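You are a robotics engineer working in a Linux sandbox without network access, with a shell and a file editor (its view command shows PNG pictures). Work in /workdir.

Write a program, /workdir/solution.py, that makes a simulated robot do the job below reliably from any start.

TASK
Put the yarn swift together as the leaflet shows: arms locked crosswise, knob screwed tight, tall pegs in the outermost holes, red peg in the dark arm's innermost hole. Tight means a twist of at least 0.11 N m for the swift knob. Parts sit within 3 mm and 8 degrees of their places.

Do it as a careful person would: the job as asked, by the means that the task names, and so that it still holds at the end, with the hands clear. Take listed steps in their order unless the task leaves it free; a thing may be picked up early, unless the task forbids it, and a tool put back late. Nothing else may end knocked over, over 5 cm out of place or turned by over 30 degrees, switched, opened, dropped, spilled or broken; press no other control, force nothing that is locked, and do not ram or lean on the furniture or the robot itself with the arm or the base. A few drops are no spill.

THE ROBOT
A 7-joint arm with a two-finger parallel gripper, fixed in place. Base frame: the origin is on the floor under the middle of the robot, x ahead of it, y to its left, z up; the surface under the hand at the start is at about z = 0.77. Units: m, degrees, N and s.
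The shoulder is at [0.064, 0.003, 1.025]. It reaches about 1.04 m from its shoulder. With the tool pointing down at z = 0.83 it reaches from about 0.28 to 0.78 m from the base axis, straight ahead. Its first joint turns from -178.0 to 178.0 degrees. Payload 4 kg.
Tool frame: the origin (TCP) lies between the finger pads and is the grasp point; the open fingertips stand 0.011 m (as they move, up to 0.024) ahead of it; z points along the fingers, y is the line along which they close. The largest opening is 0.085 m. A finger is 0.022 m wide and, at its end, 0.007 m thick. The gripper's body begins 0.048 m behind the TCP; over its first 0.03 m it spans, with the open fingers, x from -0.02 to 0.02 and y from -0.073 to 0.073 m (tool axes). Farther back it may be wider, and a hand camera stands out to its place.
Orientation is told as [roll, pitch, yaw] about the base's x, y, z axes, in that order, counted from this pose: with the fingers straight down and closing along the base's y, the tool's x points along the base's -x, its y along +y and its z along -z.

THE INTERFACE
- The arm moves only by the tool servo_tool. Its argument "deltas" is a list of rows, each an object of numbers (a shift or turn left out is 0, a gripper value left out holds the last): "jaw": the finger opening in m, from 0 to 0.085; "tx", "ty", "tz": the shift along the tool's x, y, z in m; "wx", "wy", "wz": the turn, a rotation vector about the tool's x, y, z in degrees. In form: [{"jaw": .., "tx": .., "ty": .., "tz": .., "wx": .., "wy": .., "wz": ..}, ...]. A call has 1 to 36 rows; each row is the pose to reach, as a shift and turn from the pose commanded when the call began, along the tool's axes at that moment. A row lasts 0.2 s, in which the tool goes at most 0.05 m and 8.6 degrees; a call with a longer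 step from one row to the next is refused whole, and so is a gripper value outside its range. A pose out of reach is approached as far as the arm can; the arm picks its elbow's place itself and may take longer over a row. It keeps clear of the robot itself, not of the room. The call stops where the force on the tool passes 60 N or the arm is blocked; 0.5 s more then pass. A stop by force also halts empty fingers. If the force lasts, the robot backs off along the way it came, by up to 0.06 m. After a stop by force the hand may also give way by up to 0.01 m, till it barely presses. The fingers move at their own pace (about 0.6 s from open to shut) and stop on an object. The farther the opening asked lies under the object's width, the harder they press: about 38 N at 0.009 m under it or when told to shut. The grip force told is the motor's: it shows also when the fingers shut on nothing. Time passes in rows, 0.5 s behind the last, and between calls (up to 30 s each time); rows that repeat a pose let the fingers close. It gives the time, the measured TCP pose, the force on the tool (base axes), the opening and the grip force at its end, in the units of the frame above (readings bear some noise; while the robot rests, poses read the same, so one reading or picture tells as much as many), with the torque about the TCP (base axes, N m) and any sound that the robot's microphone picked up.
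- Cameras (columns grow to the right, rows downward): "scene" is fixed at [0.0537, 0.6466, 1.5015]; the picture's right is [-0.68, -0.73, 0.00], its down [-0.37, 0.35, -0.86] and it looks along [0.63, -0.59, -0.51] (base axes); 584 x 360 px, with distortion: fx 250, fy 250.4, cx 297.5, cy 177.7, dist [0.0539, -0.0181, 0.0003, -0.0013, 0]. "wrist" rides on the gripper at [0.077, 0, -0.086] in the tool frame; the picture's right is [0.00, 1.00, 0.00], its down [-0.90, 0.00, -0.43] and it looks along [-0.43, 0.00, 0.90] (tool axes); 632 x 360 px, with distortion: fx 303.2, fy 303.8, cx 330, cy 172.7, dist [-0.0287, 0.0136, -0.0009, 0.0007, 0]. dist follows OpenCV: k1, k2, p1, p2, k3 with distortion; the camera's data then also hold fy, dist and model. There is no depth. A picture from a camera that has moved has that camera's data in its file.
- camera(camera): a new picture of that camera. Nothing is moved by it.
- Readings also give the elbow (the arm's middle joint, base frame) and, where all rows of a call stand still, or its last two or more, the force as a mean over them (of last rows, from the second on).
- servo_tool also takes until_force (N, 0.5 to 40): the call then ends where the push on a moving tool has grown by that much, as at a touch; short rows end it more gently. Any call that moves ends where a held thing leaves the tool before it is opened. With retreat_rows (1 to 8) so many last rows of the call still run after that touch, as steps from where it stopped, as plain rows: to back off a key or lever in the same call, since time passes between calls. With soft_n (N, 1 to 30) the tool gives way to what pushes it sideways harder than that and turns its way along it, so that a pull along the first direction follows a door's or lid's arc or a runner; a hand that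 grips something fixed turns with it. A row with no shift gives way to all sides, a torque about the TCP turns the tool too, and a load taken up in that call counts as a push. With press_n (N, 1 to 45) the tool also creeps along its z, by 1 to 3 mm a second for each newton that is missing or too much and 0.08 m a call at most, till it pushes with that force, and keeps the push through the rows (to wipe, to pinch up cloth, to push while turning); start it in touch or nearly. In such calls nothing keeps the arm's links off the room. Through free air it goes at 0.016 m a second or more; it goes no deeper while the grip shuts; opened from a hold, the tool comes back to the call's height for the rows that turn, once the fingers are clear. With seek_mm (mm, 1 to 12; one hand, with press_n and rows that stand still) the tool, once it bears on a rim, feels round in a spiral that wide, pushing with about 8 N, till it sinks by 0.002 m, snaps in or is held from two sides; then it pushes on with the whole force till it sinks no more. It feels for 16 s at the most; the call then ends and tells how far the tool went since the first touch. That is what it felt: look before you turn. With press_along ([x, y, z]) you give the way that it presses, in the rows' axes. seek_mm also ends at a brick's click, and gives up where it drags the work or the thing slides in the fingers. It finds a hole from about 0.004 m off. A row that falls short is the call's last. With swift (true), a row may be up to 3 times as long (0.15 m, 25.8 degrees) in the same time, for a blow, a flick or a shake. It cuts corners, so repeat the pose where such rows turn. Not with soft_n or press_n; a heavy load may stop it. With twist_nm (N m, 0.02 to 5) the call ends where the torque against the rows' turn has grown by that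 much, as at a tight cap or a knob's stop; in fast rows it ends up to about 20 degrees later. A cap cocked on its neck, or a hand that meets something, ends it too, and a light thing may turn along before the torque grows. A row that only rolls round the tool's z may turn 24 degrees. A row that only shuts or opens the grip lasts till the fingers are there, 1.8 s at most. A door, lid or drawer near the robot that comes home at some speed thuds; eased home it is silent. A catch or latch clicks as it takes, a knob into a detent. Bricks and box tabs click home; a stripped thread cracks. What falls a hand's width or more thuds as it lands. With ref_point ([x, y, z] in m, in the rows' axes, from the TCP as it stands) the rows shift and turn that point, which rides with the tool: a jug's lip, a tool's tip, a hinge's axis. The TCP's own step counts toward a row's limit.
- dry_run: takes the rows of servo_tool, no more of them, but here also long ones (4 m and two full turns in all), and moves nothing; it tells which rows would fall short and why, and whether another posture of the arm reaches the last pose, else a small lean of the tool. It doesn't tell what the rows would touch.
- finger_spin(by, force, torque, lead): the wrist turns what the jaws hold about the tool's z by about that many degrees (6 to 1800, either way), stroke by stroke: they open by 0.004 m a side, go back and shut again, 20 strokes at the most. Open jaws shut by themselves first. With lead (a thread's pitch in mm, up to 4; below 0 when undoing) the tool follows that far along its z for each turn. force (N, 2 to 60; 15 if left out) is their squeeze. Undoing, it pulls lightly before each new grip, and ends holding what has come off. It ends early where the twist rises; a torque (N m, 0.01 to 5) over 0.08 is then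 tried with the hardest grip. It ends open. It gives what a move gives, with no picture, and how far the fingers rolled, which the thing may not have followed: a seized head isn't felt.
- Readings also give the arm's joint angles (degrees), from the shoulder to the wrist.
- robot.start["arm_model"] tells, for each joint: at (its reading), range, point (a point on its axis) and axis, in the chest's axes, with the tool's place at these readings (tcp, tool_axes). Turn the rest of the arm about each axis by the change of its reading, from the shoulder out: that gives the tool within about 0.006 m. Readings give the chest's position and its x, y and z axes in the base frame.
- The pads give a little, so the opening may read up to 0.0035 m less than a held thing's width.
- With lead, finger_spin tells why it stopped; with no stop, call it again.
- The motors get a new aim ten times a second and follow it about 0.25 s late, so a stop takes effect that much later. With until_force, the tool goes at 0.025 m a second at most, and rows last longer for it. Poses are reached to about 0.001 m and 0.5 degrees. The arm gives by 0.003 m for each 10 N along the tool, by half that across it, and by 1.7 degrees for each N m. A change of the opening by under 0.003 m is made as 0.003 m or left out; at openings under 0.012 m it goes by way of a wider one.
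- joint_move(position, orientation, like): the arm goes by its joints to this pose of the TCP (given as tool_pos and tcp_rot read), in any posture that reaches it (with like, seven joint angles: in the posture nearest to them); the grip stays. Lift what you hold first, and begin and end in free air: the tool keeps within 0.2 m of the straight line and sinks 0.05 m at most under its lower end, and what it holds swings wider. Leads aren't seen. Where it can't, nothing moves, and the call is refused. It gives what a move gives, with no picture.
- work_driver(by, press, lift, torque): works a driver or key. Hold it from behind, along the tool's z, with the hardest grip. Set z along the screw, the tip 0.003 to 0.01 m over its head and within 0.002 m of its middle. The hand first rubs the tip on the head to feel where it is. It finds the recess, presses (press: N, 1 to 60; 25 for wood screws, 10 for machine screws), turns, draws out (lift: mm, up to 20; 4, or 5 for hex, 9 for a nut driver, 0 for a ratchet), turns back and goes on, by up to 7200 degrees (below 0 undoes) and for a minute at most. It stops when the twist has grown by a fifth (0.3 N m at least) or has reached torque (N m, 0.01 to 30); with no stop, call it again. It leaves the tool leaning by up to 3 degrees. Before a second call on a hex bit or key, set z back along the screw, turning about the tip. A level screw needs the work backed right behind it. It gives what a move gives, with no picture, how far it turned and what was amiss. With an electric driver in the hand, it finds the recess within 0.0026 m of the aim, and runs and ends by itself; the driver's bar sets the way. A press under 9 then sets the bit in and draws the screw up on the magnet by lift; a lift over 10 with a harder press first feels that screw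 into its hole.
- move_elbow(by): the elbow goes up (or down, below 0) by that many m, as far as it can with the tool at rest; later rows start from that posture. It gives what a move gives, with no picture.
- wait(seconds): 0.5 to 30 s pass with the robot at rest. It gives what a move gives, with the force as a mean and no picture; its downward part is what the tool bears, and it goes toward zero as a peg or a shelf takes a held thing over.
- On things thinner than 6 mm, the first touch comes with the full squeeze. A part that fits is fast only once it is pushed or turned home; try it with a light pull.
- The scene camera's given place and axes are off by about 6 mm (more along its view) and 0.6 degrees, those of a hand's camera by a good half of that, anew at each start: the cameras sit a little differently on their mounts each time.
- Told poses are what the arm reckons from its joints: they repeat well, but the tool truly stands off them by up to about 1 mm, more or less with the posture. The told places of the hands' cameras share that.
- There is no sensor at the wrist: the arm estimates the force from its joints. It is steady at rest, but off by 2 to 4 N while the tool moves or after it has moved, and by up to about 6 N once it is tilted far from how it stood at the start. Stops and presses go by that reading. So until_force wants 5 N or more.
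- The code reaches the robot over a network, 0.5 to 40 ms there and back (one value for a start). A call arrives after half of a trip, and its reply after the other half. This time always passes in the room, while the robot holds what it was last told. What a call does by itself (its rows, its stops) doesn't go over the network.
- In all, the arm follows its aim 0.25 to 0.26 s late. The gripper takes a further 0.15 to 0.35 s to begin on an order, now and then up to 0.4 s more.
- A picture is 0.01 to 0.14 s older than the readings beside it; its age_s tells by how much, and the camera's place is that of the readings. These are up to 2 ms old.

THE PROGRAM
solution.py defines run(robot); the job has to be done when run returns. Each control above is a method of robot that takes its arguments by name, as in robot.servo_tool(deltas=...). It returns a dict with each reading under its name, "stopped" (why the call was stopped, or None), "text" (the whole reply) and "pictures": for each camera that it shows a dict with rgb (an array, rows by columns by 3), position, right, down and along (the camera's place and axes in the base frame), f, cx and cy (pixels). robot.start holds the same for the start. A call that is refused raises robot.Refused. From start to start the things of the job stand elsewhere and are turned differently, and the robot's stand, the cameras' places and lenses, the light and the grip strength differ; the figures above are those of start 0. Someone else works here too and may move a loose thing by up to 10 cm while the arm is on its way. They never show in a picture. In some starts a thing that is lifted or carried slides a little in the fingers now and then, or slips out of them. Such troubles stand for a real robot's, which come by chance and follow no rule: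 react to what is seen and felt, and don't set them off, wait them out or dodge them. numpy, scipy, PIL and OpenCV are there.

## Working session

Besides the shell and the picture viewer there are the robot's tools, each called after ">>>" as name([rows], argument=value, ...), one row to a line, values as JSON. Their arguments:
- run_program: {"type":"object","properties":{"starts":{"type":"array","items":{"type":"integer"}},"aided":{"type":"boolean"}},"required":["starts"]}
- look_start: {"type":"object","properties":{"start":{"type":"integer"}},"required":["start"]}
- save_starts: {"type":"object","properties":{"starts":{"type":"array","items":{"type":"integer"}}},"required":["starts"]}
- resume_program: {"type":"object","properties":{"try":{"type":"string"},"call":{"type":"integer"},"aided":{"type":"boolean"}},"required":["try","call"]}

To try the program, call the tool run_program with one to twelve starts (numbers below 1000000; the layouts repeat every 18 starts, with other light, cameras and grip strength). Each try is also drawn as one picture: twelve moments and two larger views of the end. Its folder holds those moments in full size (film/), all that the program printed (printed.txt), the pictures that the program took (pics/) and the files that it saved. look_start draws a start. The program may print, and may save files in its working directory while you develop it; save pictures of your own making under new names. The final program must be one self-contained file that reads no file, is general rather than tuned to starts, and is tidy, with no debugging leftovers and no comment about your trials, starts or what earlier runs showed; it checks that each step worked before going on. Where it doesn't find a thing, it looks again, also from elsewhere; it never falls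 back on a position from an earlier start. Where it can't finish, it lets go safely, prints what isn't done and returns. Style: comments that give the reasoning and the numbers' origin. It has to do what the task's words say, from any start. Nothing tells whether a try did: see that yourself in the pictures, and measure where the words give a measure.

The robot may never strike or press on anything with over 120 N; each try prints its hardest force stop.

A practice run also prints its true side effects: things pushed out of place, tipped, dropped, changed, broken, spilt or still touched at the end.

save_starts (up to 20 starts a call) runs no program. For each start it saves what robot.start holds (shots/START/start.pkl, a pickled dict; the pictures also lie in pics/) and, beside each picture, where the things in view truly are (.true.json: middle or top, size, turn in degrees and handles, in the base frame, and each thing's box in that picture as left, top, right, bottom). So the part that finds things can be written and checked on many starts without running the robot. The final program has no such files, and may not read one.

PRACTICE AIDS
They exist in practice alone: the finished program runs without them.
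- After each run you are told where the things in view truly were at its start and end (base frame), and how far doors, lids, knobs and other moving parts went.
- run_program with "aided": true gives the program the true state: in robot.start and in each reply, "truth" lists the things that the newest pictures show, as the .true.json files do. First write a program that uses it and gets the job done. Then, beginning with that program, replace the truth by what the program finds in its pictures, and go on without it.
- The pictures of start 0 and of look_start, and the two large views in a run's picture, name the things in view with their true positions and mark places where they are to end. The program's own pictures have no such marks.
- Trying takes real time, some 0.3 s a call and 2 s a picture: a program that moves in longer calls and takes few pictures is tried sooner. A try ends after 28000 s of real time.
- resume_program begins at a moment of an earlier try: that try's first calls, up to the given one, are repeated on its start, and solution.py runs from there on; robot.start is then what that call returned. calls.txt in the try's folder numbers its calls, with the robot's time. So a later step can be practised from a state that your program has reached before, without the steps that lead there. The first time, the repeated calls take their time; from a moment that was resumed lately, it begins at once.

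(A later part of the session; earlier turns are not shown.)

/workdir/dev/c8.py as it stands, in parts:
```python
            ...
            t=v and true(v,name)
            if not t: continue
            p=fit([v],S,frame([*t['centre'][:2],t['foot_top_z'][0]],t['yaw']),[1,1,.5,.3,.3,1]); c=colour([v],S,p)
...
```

```bash
cd /workdir/dev; sed -i 's/            if not t: continue/            if not t or not len(v.outline(S,frame([*t["centre"][:2],t["foot_top_z"][0]],t["yaw"])).spots): continue/' c8.py; python c8.py; cd ..; python dev/show.py runs/012_start14/film/0[59]*.png runs/012_start14/film/10*.png runs/012_start14/film/08*.png -c 2 -s 1.1
```

```text
table        g/r 0.75-0.82 b/r 0.44-0.51 b/g 0.58-0.63 v 119.34-155.80 sup 0.00-0.00
discfar      g/r 0.64-1.00 b/r 0.13-0.62 b/g 0.21-0.62 v 91.71-222.42 sup 0.81-0.95
disc_look    g/r 0.61-0.70 b/r 0.13-0.22 b/g 0.21-0.31 v 57.97-98.83 sup 0.77-0.86
disc_near    g/r 0.57-0.65 b/r 0.11-0.18 b/g 0.19-0.28 v 47.63-74.28 sup 0.74-0.86
disc_down    g/r 0.53-0.59 b/r 0.06-0.12 b/g 0.11-0.21 v 35.70-64.09 sup 0.76-0.83
disc_done    g/r 0.62-0.68 b/r 0.13-0.18 b/g 0.20-0.27 v 45.60-66.21 sup 0.59-0.65
collarfar    g/r 0.88-0.98 b/r 0.75-0.88 b/g 0.84-0.90 v 168.44-243.33 sup 0.94-0.96
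collar_look  g/r 0.89-0.99 b/r 0.76-0.92 b/g 0.84-0.93 v 147.24-228.13 sup 0.91-0.94
collar_near  g/r 0.94-1.03 b/r 0.87-1.02 b/g 0.90-0.99 v 124.75-184.17 sup 0.87-0.91
collar_down  g/r 0.99-1.08 b/r 0.94-1.12 b/g 0.94-1.04 v 109.58-163.02 sup 0.84-0.89
collar_done  g/r 0.93-1.04 b/r 0.85-1.01 b/g 0.91-0.99 v 142.18-227.23 sup 0.79-0.82
knobfar      g/r 1.74-2.17 b/r 1.66-2.18 b/g 0.91-1.00 v 65.18-100.12 sup 0.76-0.84
knob_look    g/r 1.95-2.24 b/r 1.86-2.25 b/g 0.92-1.03 v 60.78-96.17 sup 0.80-0.83
knob_near    g/r 2.06-2.45 b/r 2.07-2.79 b/g 1.01-1.14 v 52.49-78.19 sup 0.76-0.80
knob_down    g/r 2.54-3.58 b/r 2.86-4.17 b/g 1.09-1.18 v 38.74-67.27 sup 0.63-0.72
peg3far      g/r 0.67-0.87 b/r 0.39-0.61 b/g 0.53-0.71 v 60.42-144.38 sup 0.50-0.62
peg3_look    g/r 0.87-0.97 b/r 0.61-0.71 b/g 0.70-0.75 v 96.57-143.99 sup 0.59-0.70
peg3_near    g/r 0.90-1.00 b/r 0.65-0.77 b/g 0.73-0.78 v 99.29-158.22 sup 0.54-0.60
peg3_down    g/r 0.94-1.03 b/r 0.71-0.83 b/g 0.75-0.81 v 96.59-143.33 sup 0.49-0.57
peg3_done    g/r 0.71-0.82 b/r 0.41-0.55 b/g 0.57-0.68 v 75.65-112.01 sup 0.12-0.76
redfar       g/r 0.27-0.33 b/r 0.23-0.31 b/g 0.82-0.98 v 54.22-99.39 sup 0.63-0.74
red_look     g/r 0.28-0.31 b/r 0.25-0.30 b/g 0.87-0.96 v 60.30-98.78 sup 0.64-0.77
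red_near     g/r 0.28-0.32 b/r 0.27-0.32 b/g 0.92-1.06 v 46.27-80.17 sup 0.69-0.75
red_down     g/r 0.27-0.32 b/r 0.25-0.33 b/g 0.91-1.01 v 39.68-69.69 sup 0.65-0.71
red_done     g/r 0.24-0.84 b/r 0.19-0.59 b/g 0.70-0.94 v 52.89-85.44 sup -0.01-0.71
lightfar     g/r 0.80-0.89 b/r 0.54-0.66 b/g 0.68-0.75 v 117.29-174.35 sup 0.69-0.79
light_look   g/r 0.79-0.89 b/r 0.54-0.63 b/g 0.68-0.73 v 105.45-144.62 sup 0.80-0.86
light_near   g/r 0.80-0.91 b/r 0.55-0.66 b/g 0.68-0.75 v 91.83-137.31 sup 0.80-0.86
light_down   g/r 0.79-0.88 b/r 0.52-0.62 b/g 0.67-0.72 v 95.28-139.68 sup 0.44-0.86
light_done   g/r 0.75-0.87 b/r 0.51-0.64 b/g 0.67-0.76 v 71.92-143.33 sup 0.49-0.72
darkfar      g/r 0.70-0.77 b/r 0.46-0.58 b/g 0.64-0.76 v 58.97-90.78 sup 0.57-0.69
dark_look    g/r 0.67-0.74 b/r 0.46-0.56 b/g 0.69-0.75 v 47.03-87.63 sup 0.66-0.76
dark_near    g/r 0.66-0.76 b/r 0.45-0.55 b/g 0.67-0.74 v 46.10-78.90 sup 0.63-0.75
dark_down    g/r 0.77-0.95 b/r 0.53-0.82 b/g 0.69-0.87 v 43.35-69.32 sup 0.63-0.74
dark_done    g/r 0.66-0.73 b/r 0.42-0.50 b/g 0.63-0.70 v 43.36-73.80 sup 0.53-0.74
```

View /workdir/dev/v.png

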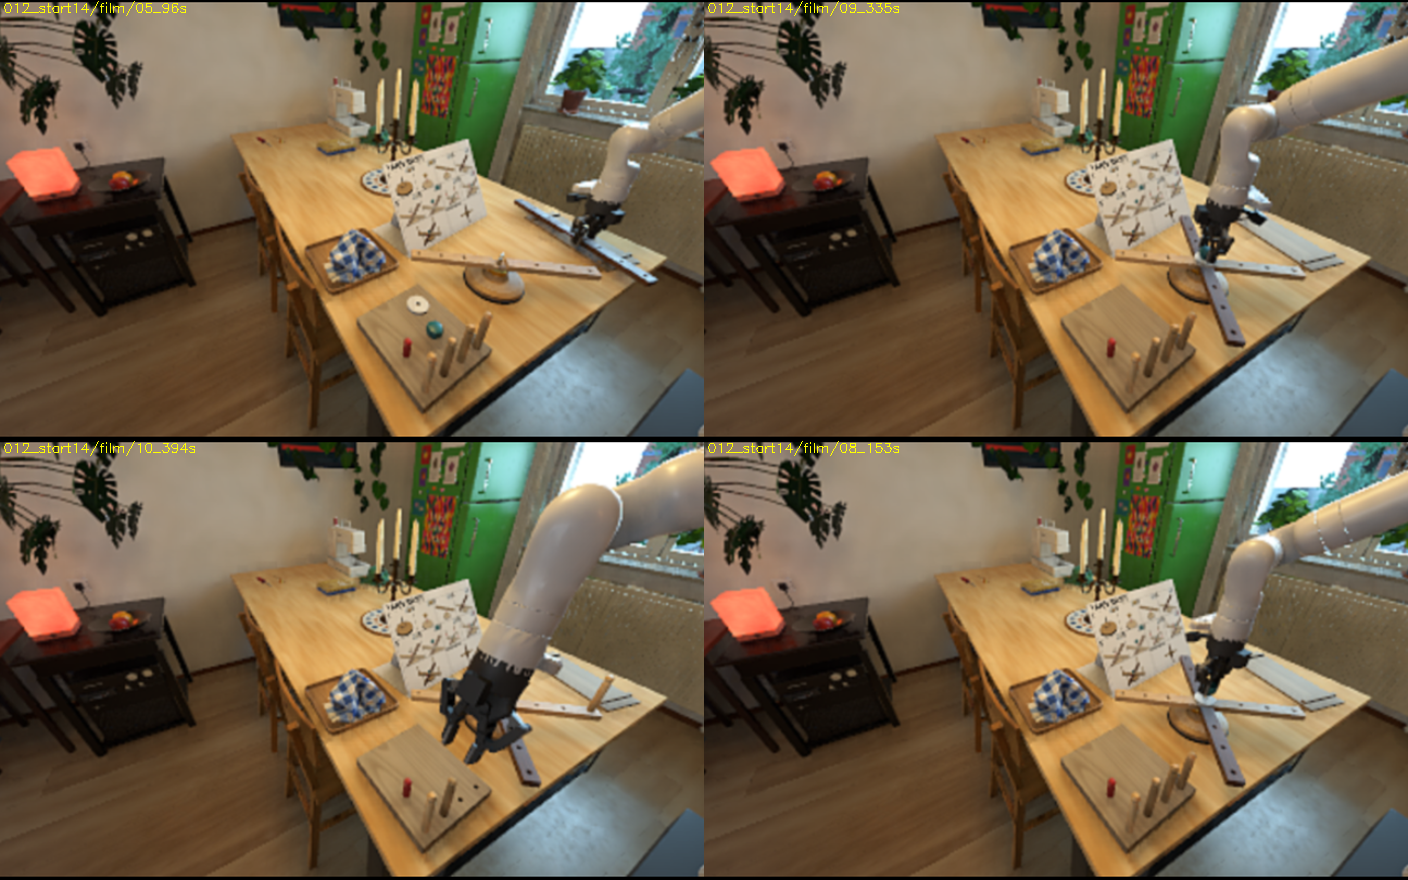

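```bash
cd /workdir; ls; ls src dev; cat src/a_base.py src/b_shapes.py
```

```text
dev
pics
runs
shots
solution.py
src
start0
dev:
base.py
base2.py
bundle.py
c1.py
c2.py
c3.py
c4.py
c5.py
c6.py
c7.py
c8.py
cal
cal0.npy
cal1.npy
collect.py
expA.py
lib.py
ls.py
m_scene0.png
m_scene1.png
m_wrist0.png
m_wrist1.png
mont.py
show.py
t1.py
t2.py
t3.py
tr.py
v.png
v2.png
vis0.py

src:
a_base.py
b_shapes.py
c_vision.py
import collections
import copy
import functools

import cv2
import numpy as np
from scipy.ndimage import maximum_filter
from scipy.signal import fftconvolve
from scipy.spatial.transform import Rotation

MM = 0.001
TABLE = 0.77                              # height of the work surface, as given
UP = np.array([0.0, 0.0, 1.0])


# ---------------------------------------------------------------- poses (4 x 4 matrices)

def frame(place=(0, 0, 0), yaw=0.0, pitch=0.0, roll=0.0):
    pose = np.eye(4)
    pose[:3, :3] = Rotation.from_euler("xyz", [roll, pitch, yaw], degrees=True).as_matrix()
    pose[:3, 3] = place
    return pose


def tool_frame(place, yaw, pitch, roll=0.0):
    """The tool's pose from the robot's angles, which count from fingers straight down."""
    return frame(place, yaw, pitch, roll) @ np.diag([-1.0, 1.0, -1.0, 1.0])


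def inverse(pose):
    return np.linalg.inv(pose)


def carry(pose, points):
    return np.asarray(points) @ pose[:3, :3].T + pose[:3, 3]


def nudged(pose, change):
    """The pose shifted (m) and turned (rad) along and about its own axes."""
    step = np.eye(4)
    step[:3, 3] = change[:3]
    step[:3, :3] = cv2.Rodrigues(np.array(change[3:], float))[0]
    return pose @ step


def unit(angle):
    return np.array([np.cos(np.radians(angle)), np.sin(np.radians(angle))])


def bearing(vector):
    return np.degrees(np.arctan2(vector[1], vector[0]))


def wrap(angle, period=360):
    return (angle + period / 2) % period - period / 2


def tilt(pose):
    return np.degrees(np.arccos(np.clip(pose[2, 2], -1, 1)))


def apart(a, b):
    """Level distance between two poses."""
    return np.linalg.norm(a[:2, 3] - b[:2, 3])


# ---------------------------------------------------------------- shapes

def line(a, b, spacing):
    run = np.subtract(b, a)
    count = max(1, int(np.linalg.norm(run) / spacing))
    return a + (np.arange(count)[:, None] + 0.5) / count * run, np.tile(run / np.linalg.norm(run), (count, 1))


def ring(x, r, z, a=np.arange(20) * np.pi / 10):
    return np.c_[x + r * np.cos(a), r * np.sin(a), z + 0 * a], np.c_[-np.sin(a), np.cos(a), 0 * a]


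class Turned:
    """A body of revolution about z, given by its section as (radius, height) in mm.

    The section runs from the underside outward, up, and inward again. A corner marked with a
    third number shows as a line even where it is no silhouette.
    """

    AXIS, SPACING = 2, 1.5 * MM

    def __init__(self, section):
        self.corners = np.array([c[:2] for c in section], float) * MM
        self.creases = np.array([len(c) > 2 for c in section])
        self.radius, self.height = self.corners.max(axis=0)
        # The section as a bitmap of 0.2 mm cells, a little shrunk so that it doesn't hide its own skin.
        cells = np.zeros((int(self.height / 2e-4) + 12, int(self.radius / 2e-4) + 12), np.uint8)
        outline = np.round(self.corners / 2e-4 + [0, 4]).astype(np.int32)
        self.cells = cv2.erode(cv2.fillPoly(cells, [outline], 1), np.ones((5, 5), np.uint8)) > 0

    def contains(self, points):
        col = np.minimum(np.hypot(points[..., 0], points[..., 1]) / 2e-4, self.cells.shape[1] - 1)
        row = np.clip(points[..., 2] / 2e-4 + 4.5, 0, self.cells.shape[0] - 1)
        return self.cells[row.astype(int), col.astype(int)]

    def lines(self, eye):
        """Points and directions of the creases and of the silhouette as seen from eye."""
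        away, toward = np.hypot(eye[0], eye[1]), np.arctan2(eye[1], eye[0])
        run = np.roll(self.corners, -1, axis=0) - self.corners
        pieces = []
        for k, ((r, h), (dr, dh)) in enumerate(zip(self.corners, run)):
            if r == 0:
                continue
            count = int(np.clip(2 * np.pi * r / self.SPACING, 20, 120))
            a = np.arange(count) * 2 * np.pi / count
            facing = [up * (away * np.cos(a - toward) - r) > out * (eye[2] - h) for out, up in (run[k - 1], run[k])]
            pieces.append(ring(0, r, h, a[facing[0] | facing[1] if self.creases[k] else facing[0] ^ facing[1]]))
            if dh > 0 and away < 1e-6:      # seen along the axis, a long wall is edge-on all round
                pieces += [ring(0, r, z, a) for z in np.arange(h + 0.015, h + dh, 0.015) if dr == 0]
            elif dh > 0 and abs(grazing := (r + dr / dh * (eye[2] - h)) / away) < 1:
                for side in toward + np.arccos(grazing) * np.array([-1, 1]):
                    out = np.array([np.cos(side), np.sin(side), 0])
                    pieces.append(line(r * out + h * UP, (r + dr) * out + (h + dh) * UP, self.SPACING))
        return [np.vstack(column) for column in zip(*pieces)]


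class Bar:
    """An arm of the swift: x runs along it, and the origin lies under its middle."""

    AXIS = 0
    radius, HALF_WIDTH, height = 230 * MM, 16 * MM, 18 * MM
    HOLES = np.array([-210, -150, -90, 90, 150, 210]) * MM
    HOLE, BORE, NOTCH, BEVEL = 4.1 * MM, 5.5 * MM, 16.3 * MM, 1.5 * MM     # radii, half length, depth

    def __init__(self, notch_up):
        end, half, top = self.radius, self.HALF_WIDTH, self.height
        self.waist = (0, top / 2) if notch_up else (top / 2, top)    # what the notch leaves of the height
        pieces = []
        for side in (-1, 1):
            for z, waist in zip((0, top), self.waist):
                pieces += [line((side * end, -half, z), (side * end, half, z), 2 * MM),
                           line((-self.NOTCH, side * half, waist), (self.NOTCH, side * half, waist), 4 * MM)]
                pieces += [line((side * self.NOTCH, y, z), (side * end, y, z), 4 * MM) for y in (-half, half)]
            if notch_up:
                for x, z in ((self.NOTCH, top / 2), (self.NOTCH, top - self.BEVEL), (self.NOTCH + self.BEVEL, top)):
                    pieces.append(line((side * x, -half, z), (side * x, half, z), 3 * MM))
        pieces += [ring(x, self.HOLE, z) for x in self.HOLES for z in (1 * MM, top - 1 * MM)]
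        pieces += [ring(0, self.BORE + self.BEVEL, self.waist[1]), ring(0, self.BORE, self.waist[1] - self.BEVEL),
                   ring(0, self.BORE, self.waist[0] + self.BEVEL)]
        self.points, self.directions = map(np.vstack, zip(*pieces))

    def contains(self, points):
        x, y, z = np.abs(points[..., 0]), np.abs(points[..., 1]), points[..., 2]
        skin = 0.3 * MM
        low, high = (np.where(x < self.NOTCH + self.BEVEL, w, full) for w, full in zip(self.waist, (0, self.height)))
        solid = (x < self.radius - skin) & (y < self.HALF_WIDTH - skin) & (z > low + skin) & (z < high - skin)
        mouth = skin + np.maximum(z - high + self.BEVEL, 0)
        in_hole = (x > 0.06) & (np.hypot(wrap(x - 0.09, 0.06), y) < self.HOLE + mouth)
        return solid & ~in_hole & (np.hypot(x, y) > self.BORE + mouth)

    def lines(self, eye):
        return self.points, self.directions


def washer(height):
    return Turned([(5.3, 1), (6.3, 0), (24.8, 0), (25.7, 1), (25.8, height - 1, 1), (24.9, height, 1),
                   (6.3, height, 1), (5.3, height - 1, 1)])


def peg(length):
    return Turned([(0, 0), (2.4, 0), (3.9, 3.5), (3.9, 17), (7.9, 17), (7.9, length - 22), (6.1, length - 16),
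                   (8.1, length - 7), (5, length, 1), (0, length)])


# The parts' measures, taken from close pictures of the hand camera.
FOOT = Turned([(0, 0), (76.1, 0), (76.7, 11), (74, 12, 1), (73.8, 18), (73, 21.3), (60, 26), (34, 28), (27, 42),
               (27.3, 50, 1), (4.9, 50, 1), (4.9, 91.5), (4, 92), (4, 103.5), (3.3, 105.5), (0, 105.5)])
KNOB = Turned([(0, 0), (10, 0), (13, 5), (17.3, 12.5), (17.9, 23), (15, 30, 1), (8, 31), (0, 31)])
DISC, COLLAR = washer(12), washer(10)
LIGHT_ARM, DARK_ARM = Bar(notch_up=True), Bar(notch_up=False)
TALL_PEG, RED_PEG = peg(125), peg(65)
```

```bash
cd /workdir; cat src/c_vision.py; cat dev/lib.py
```

```text
# ---------------------------------------------------------------- pictures

def sample(image, spots, how=cv2.INTER_LINEAR):
    """The image's values at a two-dimensional array of (column, row) spots."""
    return cv2.remap(image, np.ascontiguousarray(spots, np.float32), None, how,
                     borderMode=cv2.BORDER_REPLICATE)


def faint_slope(rgb):
    """The change per pixel that noise and wood grain reach: about 2 % of the brightness."""
    return 0.6 + 0.015 * cv2.blur(rgb.mean(axis=2), (5, 5))


def grain(rgb):
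    """A vector at twice the gradient's angle: 1 long on a clear edge, nothing on average over clutter."""
    gx, gy = (cv2.Sobel(rgb, -1, k, 1 - k, scale=1 / 8) for k in (1, 0))
    xx, yy, xy = (gx * gx).mean(axis=2), (gy * gy).mean(axis=2), (gx * gy).mean(axis=2)
    return np.dstack([xx - yy, 2 * xy]) / (xx + yy + faint_slope(rgb) ** 2)[..., None]


def told_eye(picture):
    left, _, right = np.linalg.svd(np.array([picture[k] for k in ("right", "down", "along")]).T)
    eye = frame(picture["position"])
    eye[:3, :3] = left @ right
    return eye


def fingertip(jaw):
    """How far the fingertips stand ahead of the TCP; they swing forward as they close."""
    return np.interp(jaw, [0.016, 0.032, 0.050, 0.068, 0.085], [0.0245, 0.0237, 0.0212, 0.017, 0.011])


def finger_back(jaw, z):
    """The outer side of a finger and its links at the tool's z."""
    behind = fingertip(jaw) - z
    back = jaw / 2 + np.interp(behind, [0, 0.035, 0.048], [0.007, 0.015, 0.031])
    return np.maximum(back, np.interp(z, [-0.06, -0.02], [0.073, 0]))


def unhidden(points, eye, bodies):
    """Which points have none of the (shape, pose) bodies between them and the eye."""
    free = np.ones(len(points), bool)
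    for shape, pose in bodies:
        start = carry(inverse(pose), points)
        ray = carry(inverse(pose), eye) - start
        # Only the stretch of each ray between the body's underside and its top can be blocked.
        rise = np.where(np.abs(ray[:, 2]) < 1e-6, 1e-6, ray[:, 2])
        ends = np.clip((np.array([[0], [shape.height]]) - start[:, 2]) / rise, 0, 1)
        near, far = ends.min(axis=0), ends.max(axis=0)
        share = near[:, None] + (far - near)[:, None] * np.linspace(0.02, 1, 40) ** 1.5
        free &= ~shape.contains(start[:, None] + share[..., None] * ray[:, None]).any(axis=1)
    return free


# A shape's visible lines: points in its own axes, their pixels, the lines' normals in the
# picture, and which of them run across the shape's length.
Outline = collections.namedtuple("Outline", "points spots normals across")


class View:
    """One undistorted picture of the hand camera with the tool's pose at that moment."""

    def __init__(self, picture, told_mount, mount, jaw):
        self.tool = told_eye(picture) @ inverse(told_mount)
        self.mount, self.jaw = mount, jaw
        self.load = []                    # (shape, pose in the tool) of what the fingers hold
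        self.focal = np.array([picture["f"], picture.get("fy", picture["f"])])
        self.middle = np.array([picture["cx"], picture["cy"]])
        lens = np.array([[self.focal[0], 0, self.middle[0]], [0, self.focal[1], self.middle[1]], [0, 0, 1]])
        self.extent = np.array(picture["rgb"].shape[1::-1])
        spots, _ = cv2.initUndistortRectifyMap(lens, np.array(picture.get("dist", [0] * 5), float), None,
                                               lens, tuple(self.extent), cv2.CV_32FC2)
        self.rgb = sample(cv2.GaussianBlur(picture["rgb"].astype(np.float32), (0, 0), 0.7), spots, cv2.INTER_CUBIC)
        self.faint = faint_slope(self.rgb)
        self.grain = grain(self.rgb)

    @property
    def eye(self):
        return self.tool @ self.mount

    def from_hand(self):
        """The same picture in the tool's axes, for measuring what the fingers hold."""
        view = copy.copy(self)
        view.tool, view.load = np.eye(4), []
        return view

    def pixels(self, seen):
        """Pixels of points that are given in the camera's axes."""
        return seen[..., :2] / np.maximum(seen[..., 2:], 0.01) * self.focal + self.middle

    def project(self, points):
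        return self.pixels(carry(inverse(self.eye), points))

    def shows(self, points):
        """Which points lie in the picture and not behind the gripper."""
        spots = self.project(points)
        shown = np.all((spots > 3) & (spots < self.extent - 4), axis=-1)
        eye, points = self.mount[:3, 3], carry(inverse(self.tool), points)
        for x in (0.012, 0.0, -0.012):     # the fingers' two faces and their middle
            share = (eye[0] - x) / np.maximum(eye[0] - points[..., 0], 1e-6)
            _, y, z = np.moveaxis(eye + share[..., None] * (points - eye), -1, 0)
            finger = (z < fingertip(self.jaw) + 0.002) & (np.abs(y) < finger_back(self.jaw, z) + 0.003)
            shown &= ~((share < 1) & finger & ((np.abs(y) > self.jaw / 2 - 0.001) | (z < -0.025)))
        return shown

    def outline(self, shape, pose, others=()):
        eye = self.eye[:3, 3]
        points, directions = shape.lines(carry(inverse(pose), eye))
        bodies = [(shape, pose), *others] + [(held, self.tool @ grip) for held, grip in self.load]
        shown = np.flatnonzero(self.shows(carry(pose, points)))
        shown = shown[unhidden(carry(pose, points[shown]), eye, bodies)]
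        points, directions = points[shown], directions[shown]
        spots = self.project(carry(pose, points))
        along = self.project(carry(pose, points + 1e-4 * directions)) - spots
        along /= np.linalg.norm(along, axis=1, keepdims=True) + 1e-12
        return Outline(points, spots, along[:, ::-1] * [1, -1], np.abs(directions[:, shape.AXIS]) < 0.98)

    def nearest_edges(self, spots, normals, reach):
        """For each spot, the best edge within reach pixels along its normal, and a weight."""
        offsets = np.arange(-reach - 1, reach + 1.01, 0.5)
        line = spots[:, None] + normals[:, None] * offsets[:, None]
        aside = (normals[:, ::-1] * [1, -1])[:, None]
        colour = sum(sample(self.rgb, line + k * aside, cv2.INTER_CUBIC) for k in (-1, 0, 1)) / 3
        slope = np.sqrt(np.mean((colour[:, 2:] - colour[:, :-2]) ** 2, axis=2))
        before, here, after, offsets = slope[:, :-2], slope[:, 1:-1], slope[:, 2:], offsets[2:-2]
        strength = here / (here + 2 * sample(self.faint, spots[:, None]))
        strength *= (here >= before) & (here >= after)
        best = np.argmax(strength * np.exp(-0.5 * (offsets / reach) ** 2), axis=1)
        before, here, after, strength = (a[np.arange(len(best)), best] for a in (before, here, after, strength))
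        offset = offsets[best] + 0.25 * (before - after) / np.minimum(before - 2 * here + after, -1e-6) * (strength > 0)
        return spots + normals * offset[:, None], strength ** 2


def support(views, shape, pose, others=()):
    """How well the shape's lines lie on edges: 0 over clutter or out of sight, 1 at best.

    Lines across the shape count double, since the long ones also match where it is shifted lengthwise.
    """
    agree, across = [np.zeros(5)], [np.ones(5, bool)]
    for view in views:
        seen = view.outline(shape, pose, others)
        if len(seen.spots):
            agree.append(((sample(view.grain, seen.spots[None])[0] @ [1, 1j]) / (seen.normals @ [1, 1j]) ** 2).real)
            across.append(seen.across)
    agree, across = np.concatenate(agree), np.concatenate(across)
    return (agree.mean() + agree[across].mean()) / 2


def fit(views, shape, pose, slack, others=(), reaches=(4, 3, 2, 1.5, 1.5), mount_slack=None):
    """Moves the pose till the shape's lines lie on the pictures' edges.

    slack tells how far the pose may be off along and about its own axes (mm, degrees). With
    mount_slack, the camera's place on the hand is fitted too, and set in the views.
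    """
    scale = np.array([MM] * 3 + [np.radians(1)] * 3)
    spread = np.r_[slack * scale, (mount_slack or [0] * 6) * scale]
    free = np.flatnonzero(spread)
    start, mount, change = pose, views[0].mount, np.zeros(12)
    for reach in reaches:
        found = []
        for view in views:
            points, spots, normals, _ = view.outline(shape, pose, others)
            if len(points):
                found.append((view, points, normals, *view.nearest_edges(spots, normals, reach)))
        if not found:
            break

        def misses(trial):
            into_camera, moved = inverse(nudged(mount, trial[6:])), nudged(start, trial[:6])
            return np.concatenate([
                np.sum((view.pixels(carry(into_camera @ inverse(view.tool) @ moved, points)) - edges) * normals, axis=1)
                for view, points, normals, edges, _ in found])

        miss = misses(change)
        slopes = np.array([misses(change + 1e-3 * spread * np.eye(12)[k]) - miss for k in free]).T / 1e-3
        strength = np.concatenate([f[-1] for f in found])
        state, step = change[free] / spread[free], np.zeros(len(free))
        for _ in range(6):
            # Cauchy weights drop stray edges. Neighbouring points err alike, so each counts as a
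            # measurement of only about a pixel.
            weight = strength / (1 + ((miss + slopes @ step) / (reach / 4)) ** 2)
            step = -np.linalg.solve(slopes.T * weight @ slopes + np.eye(len(free)), slopes.T * weight @ miss + state)
        change[free] += step * spread[free]
        pose = nudged(start, change[:6])
        for view in views:
            view.mount = nudged(mount, change[6:])
    return pose


def guesses(views, shape, stances, middle, span, count):
    """The likeliest poses within span of middle: stances (poses over the origin), shifted.

    The pictures are laid flat at the heights of the lines that the shape shows from above, and
    their grain is matched with those lines at every place at once.
    """
    depth = min(np.linalg.norm(view.eye[:3, 3] - [*middle, TABLE]) for view in views)
    fine = min(depth, 0.36) / views[0].focal[0]          # what a pixel covers
    pool = 3 if shape.radius > 0.1 else 2
    reach = int(max(shape.radius, shape.height) / (fine * pool)) + 2
    half = int(span / (fine * pool)) + reach
    steps = (np.arange(pool * (2 * half + 1)) - pool * half - (pool - 1) / 2) * fine
    ground = np.dstack(np.meshgrid(middle[0] + steps, middle[1] + steps))

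    @functools.cache
    def flat(level):
        points = np.dstack([ground, np.full(ground.shape[:2], level)]).astype(np.float32)
        total, seen = 0, 0
        for view in views:
            shown = view.shows(points[pool // 2::pool, pool // 2::pool])
            laid = grain(sample(view.rgb, view.project(points)))
            total = total + cv2.resize(laid, shown.shape, interpolation=cv2.INTER_AREA) @ [1, 1j] * shown
            seen = seen + shown
        return (total / (seen + 0.3)).astype(np.complex64)

    best, chosen = np.full((2 * half + 1,) * 2, -np.inf), np.zeros((2 * half + 1,) * 2, int)
    for k, stance in enumerate(stances):
        above = stance[:3, 3] + 10 * UP
        points, directions = shape.lines(carry(inverse(stance), above))
        points, directions = carry(stance, points), directions @ stance[:3, :3].T
        shown = unhidden(points, above, [(shape, stance)]) & (points[:, 2] > points[:, 2].max() - 0.09)
        points, directions = points[shown], directions[shown]
        levels = np.round((points[:, 2] - points[:, 2].max()) / 0.006)
        score = 0
        for level in np.unique(levels):
            mine = levels == level
            if mine.mean() > 0.07:
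                cols, rows = (reach - np.round(points[mine, :2] / (fine * pool))).astype(int).T
                lines = np.zeros((2 * reach + 1,) * 2, np.complex64)
                np.add.at(lines, (rows, cols), -np.conj(directions[mine, :2] @ [1, 1j]) ** 2 / len(points))
                score = score + fftconvolve(flat(round(np.median(points[mine, 2]), 3)), lines, "same").real
        chosen[score > best] = k
        best = np.maximum(best, score)
    best, chosen = (a[reach:-reach, reach:-reach] for a in (best, chosen))
    rows, cols = np.nonzero(best == maximum_filter(best, 7))
    order = np.argsort(-best[rows, cols])[:count]
    places = middle + (np.c_[cols, rows][order] - half + reach) * fine * pool
    return [frame([*place, 0]) @ stances[k] for place, k in zip(places, chosen[rows, cols][order])]


def colour(views, shape, pose, others=()):
    """The middle colour inside the shape's outline."""
    spots = [(view, view.outline(shape, pose, others).spots) for view in views]
    inside = [sample(view.rgb, (s + s.mean(axis=0))[None] / 2)[0] for view, s in spots if len(s)]
    return np.median(np.vstack(inside), axis=0)


import glob,pickle,os,time
for _f in sorted(glob.glob('/workdir/src/[a-d]_*.py')): exec(compile(open(_f).read(),_f,'exec'))
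RUNS=sorted(glob.glob('/workdir/runs/01[12]_start*'),key=lambda d:int(d.split('start')[1]))
def sno(d): return int(d.split('start')[1].split('/')[0])
def told_mount(d):
    s=pickle.load(open(f'/workdir/shots/{sno(d)}/start.pkl','rb'))
    r,p,y=s['tcp_rot']; return inverse(tool_frame(s['tool_pos'],y,p,r))@told_eye(s['pictures']['wrist'])
_tm={}
def load(f,cal=True):
    d=os.path.dirname(f); r=pickle.load(open(f,'rb'))
    if d not in _tm: _tm[d]=told_mount(d)
    m=_tm[d]; c=f'/workdir/dev/cal/{sno(d)}.npy'
    v=View(r['pictures']['wrist'],m,np.load(c) if cal and os.path.exists(c) else m,r.get('gripper_width',0.085))
    tr=r.get('truth',[]); tr=tr['things'] if isinstance(tr,dict) else tr
    v.truth=[t for t in tr if 'size' in t]; v.r=r; v.name=f.replace('/workdir/runs/','')[:-4]; return v
def pic(d,tag,cal=True):
    g=sorted(glob.glob(f'{d}/[0-9][0-9][0-9]_{tag}.pkl')); return load(g[-1],cal) if g else None
def true(v,name,near=None):
    c=[t for t in v.truth if t['name']==name]
    if not c: return None
    near=v.tool[:3,3] if near is None else near
    return min(c,key=lambda t:np.linalg.norm(np.subtract(t['centre'][:len(near)],near)))
def overlay(v,items,sc=3,crop=None,pad=25,gain=1):
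    im=cv2.resize(np.clip(v.rgb[:,:,::-1]*gain,0,255).astype(np.uint8),None,fx=sc,fy=sc,interpolation=cv2.INTER_CUBIC); al=[]
    for it in items:
        _,uv,_,_=v.outline(it[0],it[1],it[2] if len(it)>2 else ()); al.append(uv)
        for x,y in np.round((uv+.5)*sc-.5).astype(int): im[y:y+1+(sc<3),x:x+1+(sc<3)]=(0,255,0)
    if crop:
        al=np.vstack(al); c=(al.min(0)+al.max(0))/2 if len(al) else v.middle
        im=cv2.getRectSubPix(im,(int(crop[0]*sc),int(crop[1]*sc)),tuple(map(float,np.round(c*sc))))
    cv2.putText(im,v.name[4:],(3,12),0,0.4,(0,255,255),1); return im
def sheet(ims,c,o='/workdir/dev/v.png'):
    H=max(i.shape[0] for i in ims);W=max(i.shape[1] for i in ims)
    ims=[np.pad(i,((0,H-i.shape[0]),(0,W-i.shape[1]),(0,0))) for i in ims]
    while len(ims)%c: ims.append(np.zeros_like(ims[0]))
    cv2.imwrite(o,np.vstack([np.hstack(ims[i:i+c]) for i in range(0,len(ims),c)]))
np.set_printoptions(precision=2,suppress=True,linewidth=200)
```

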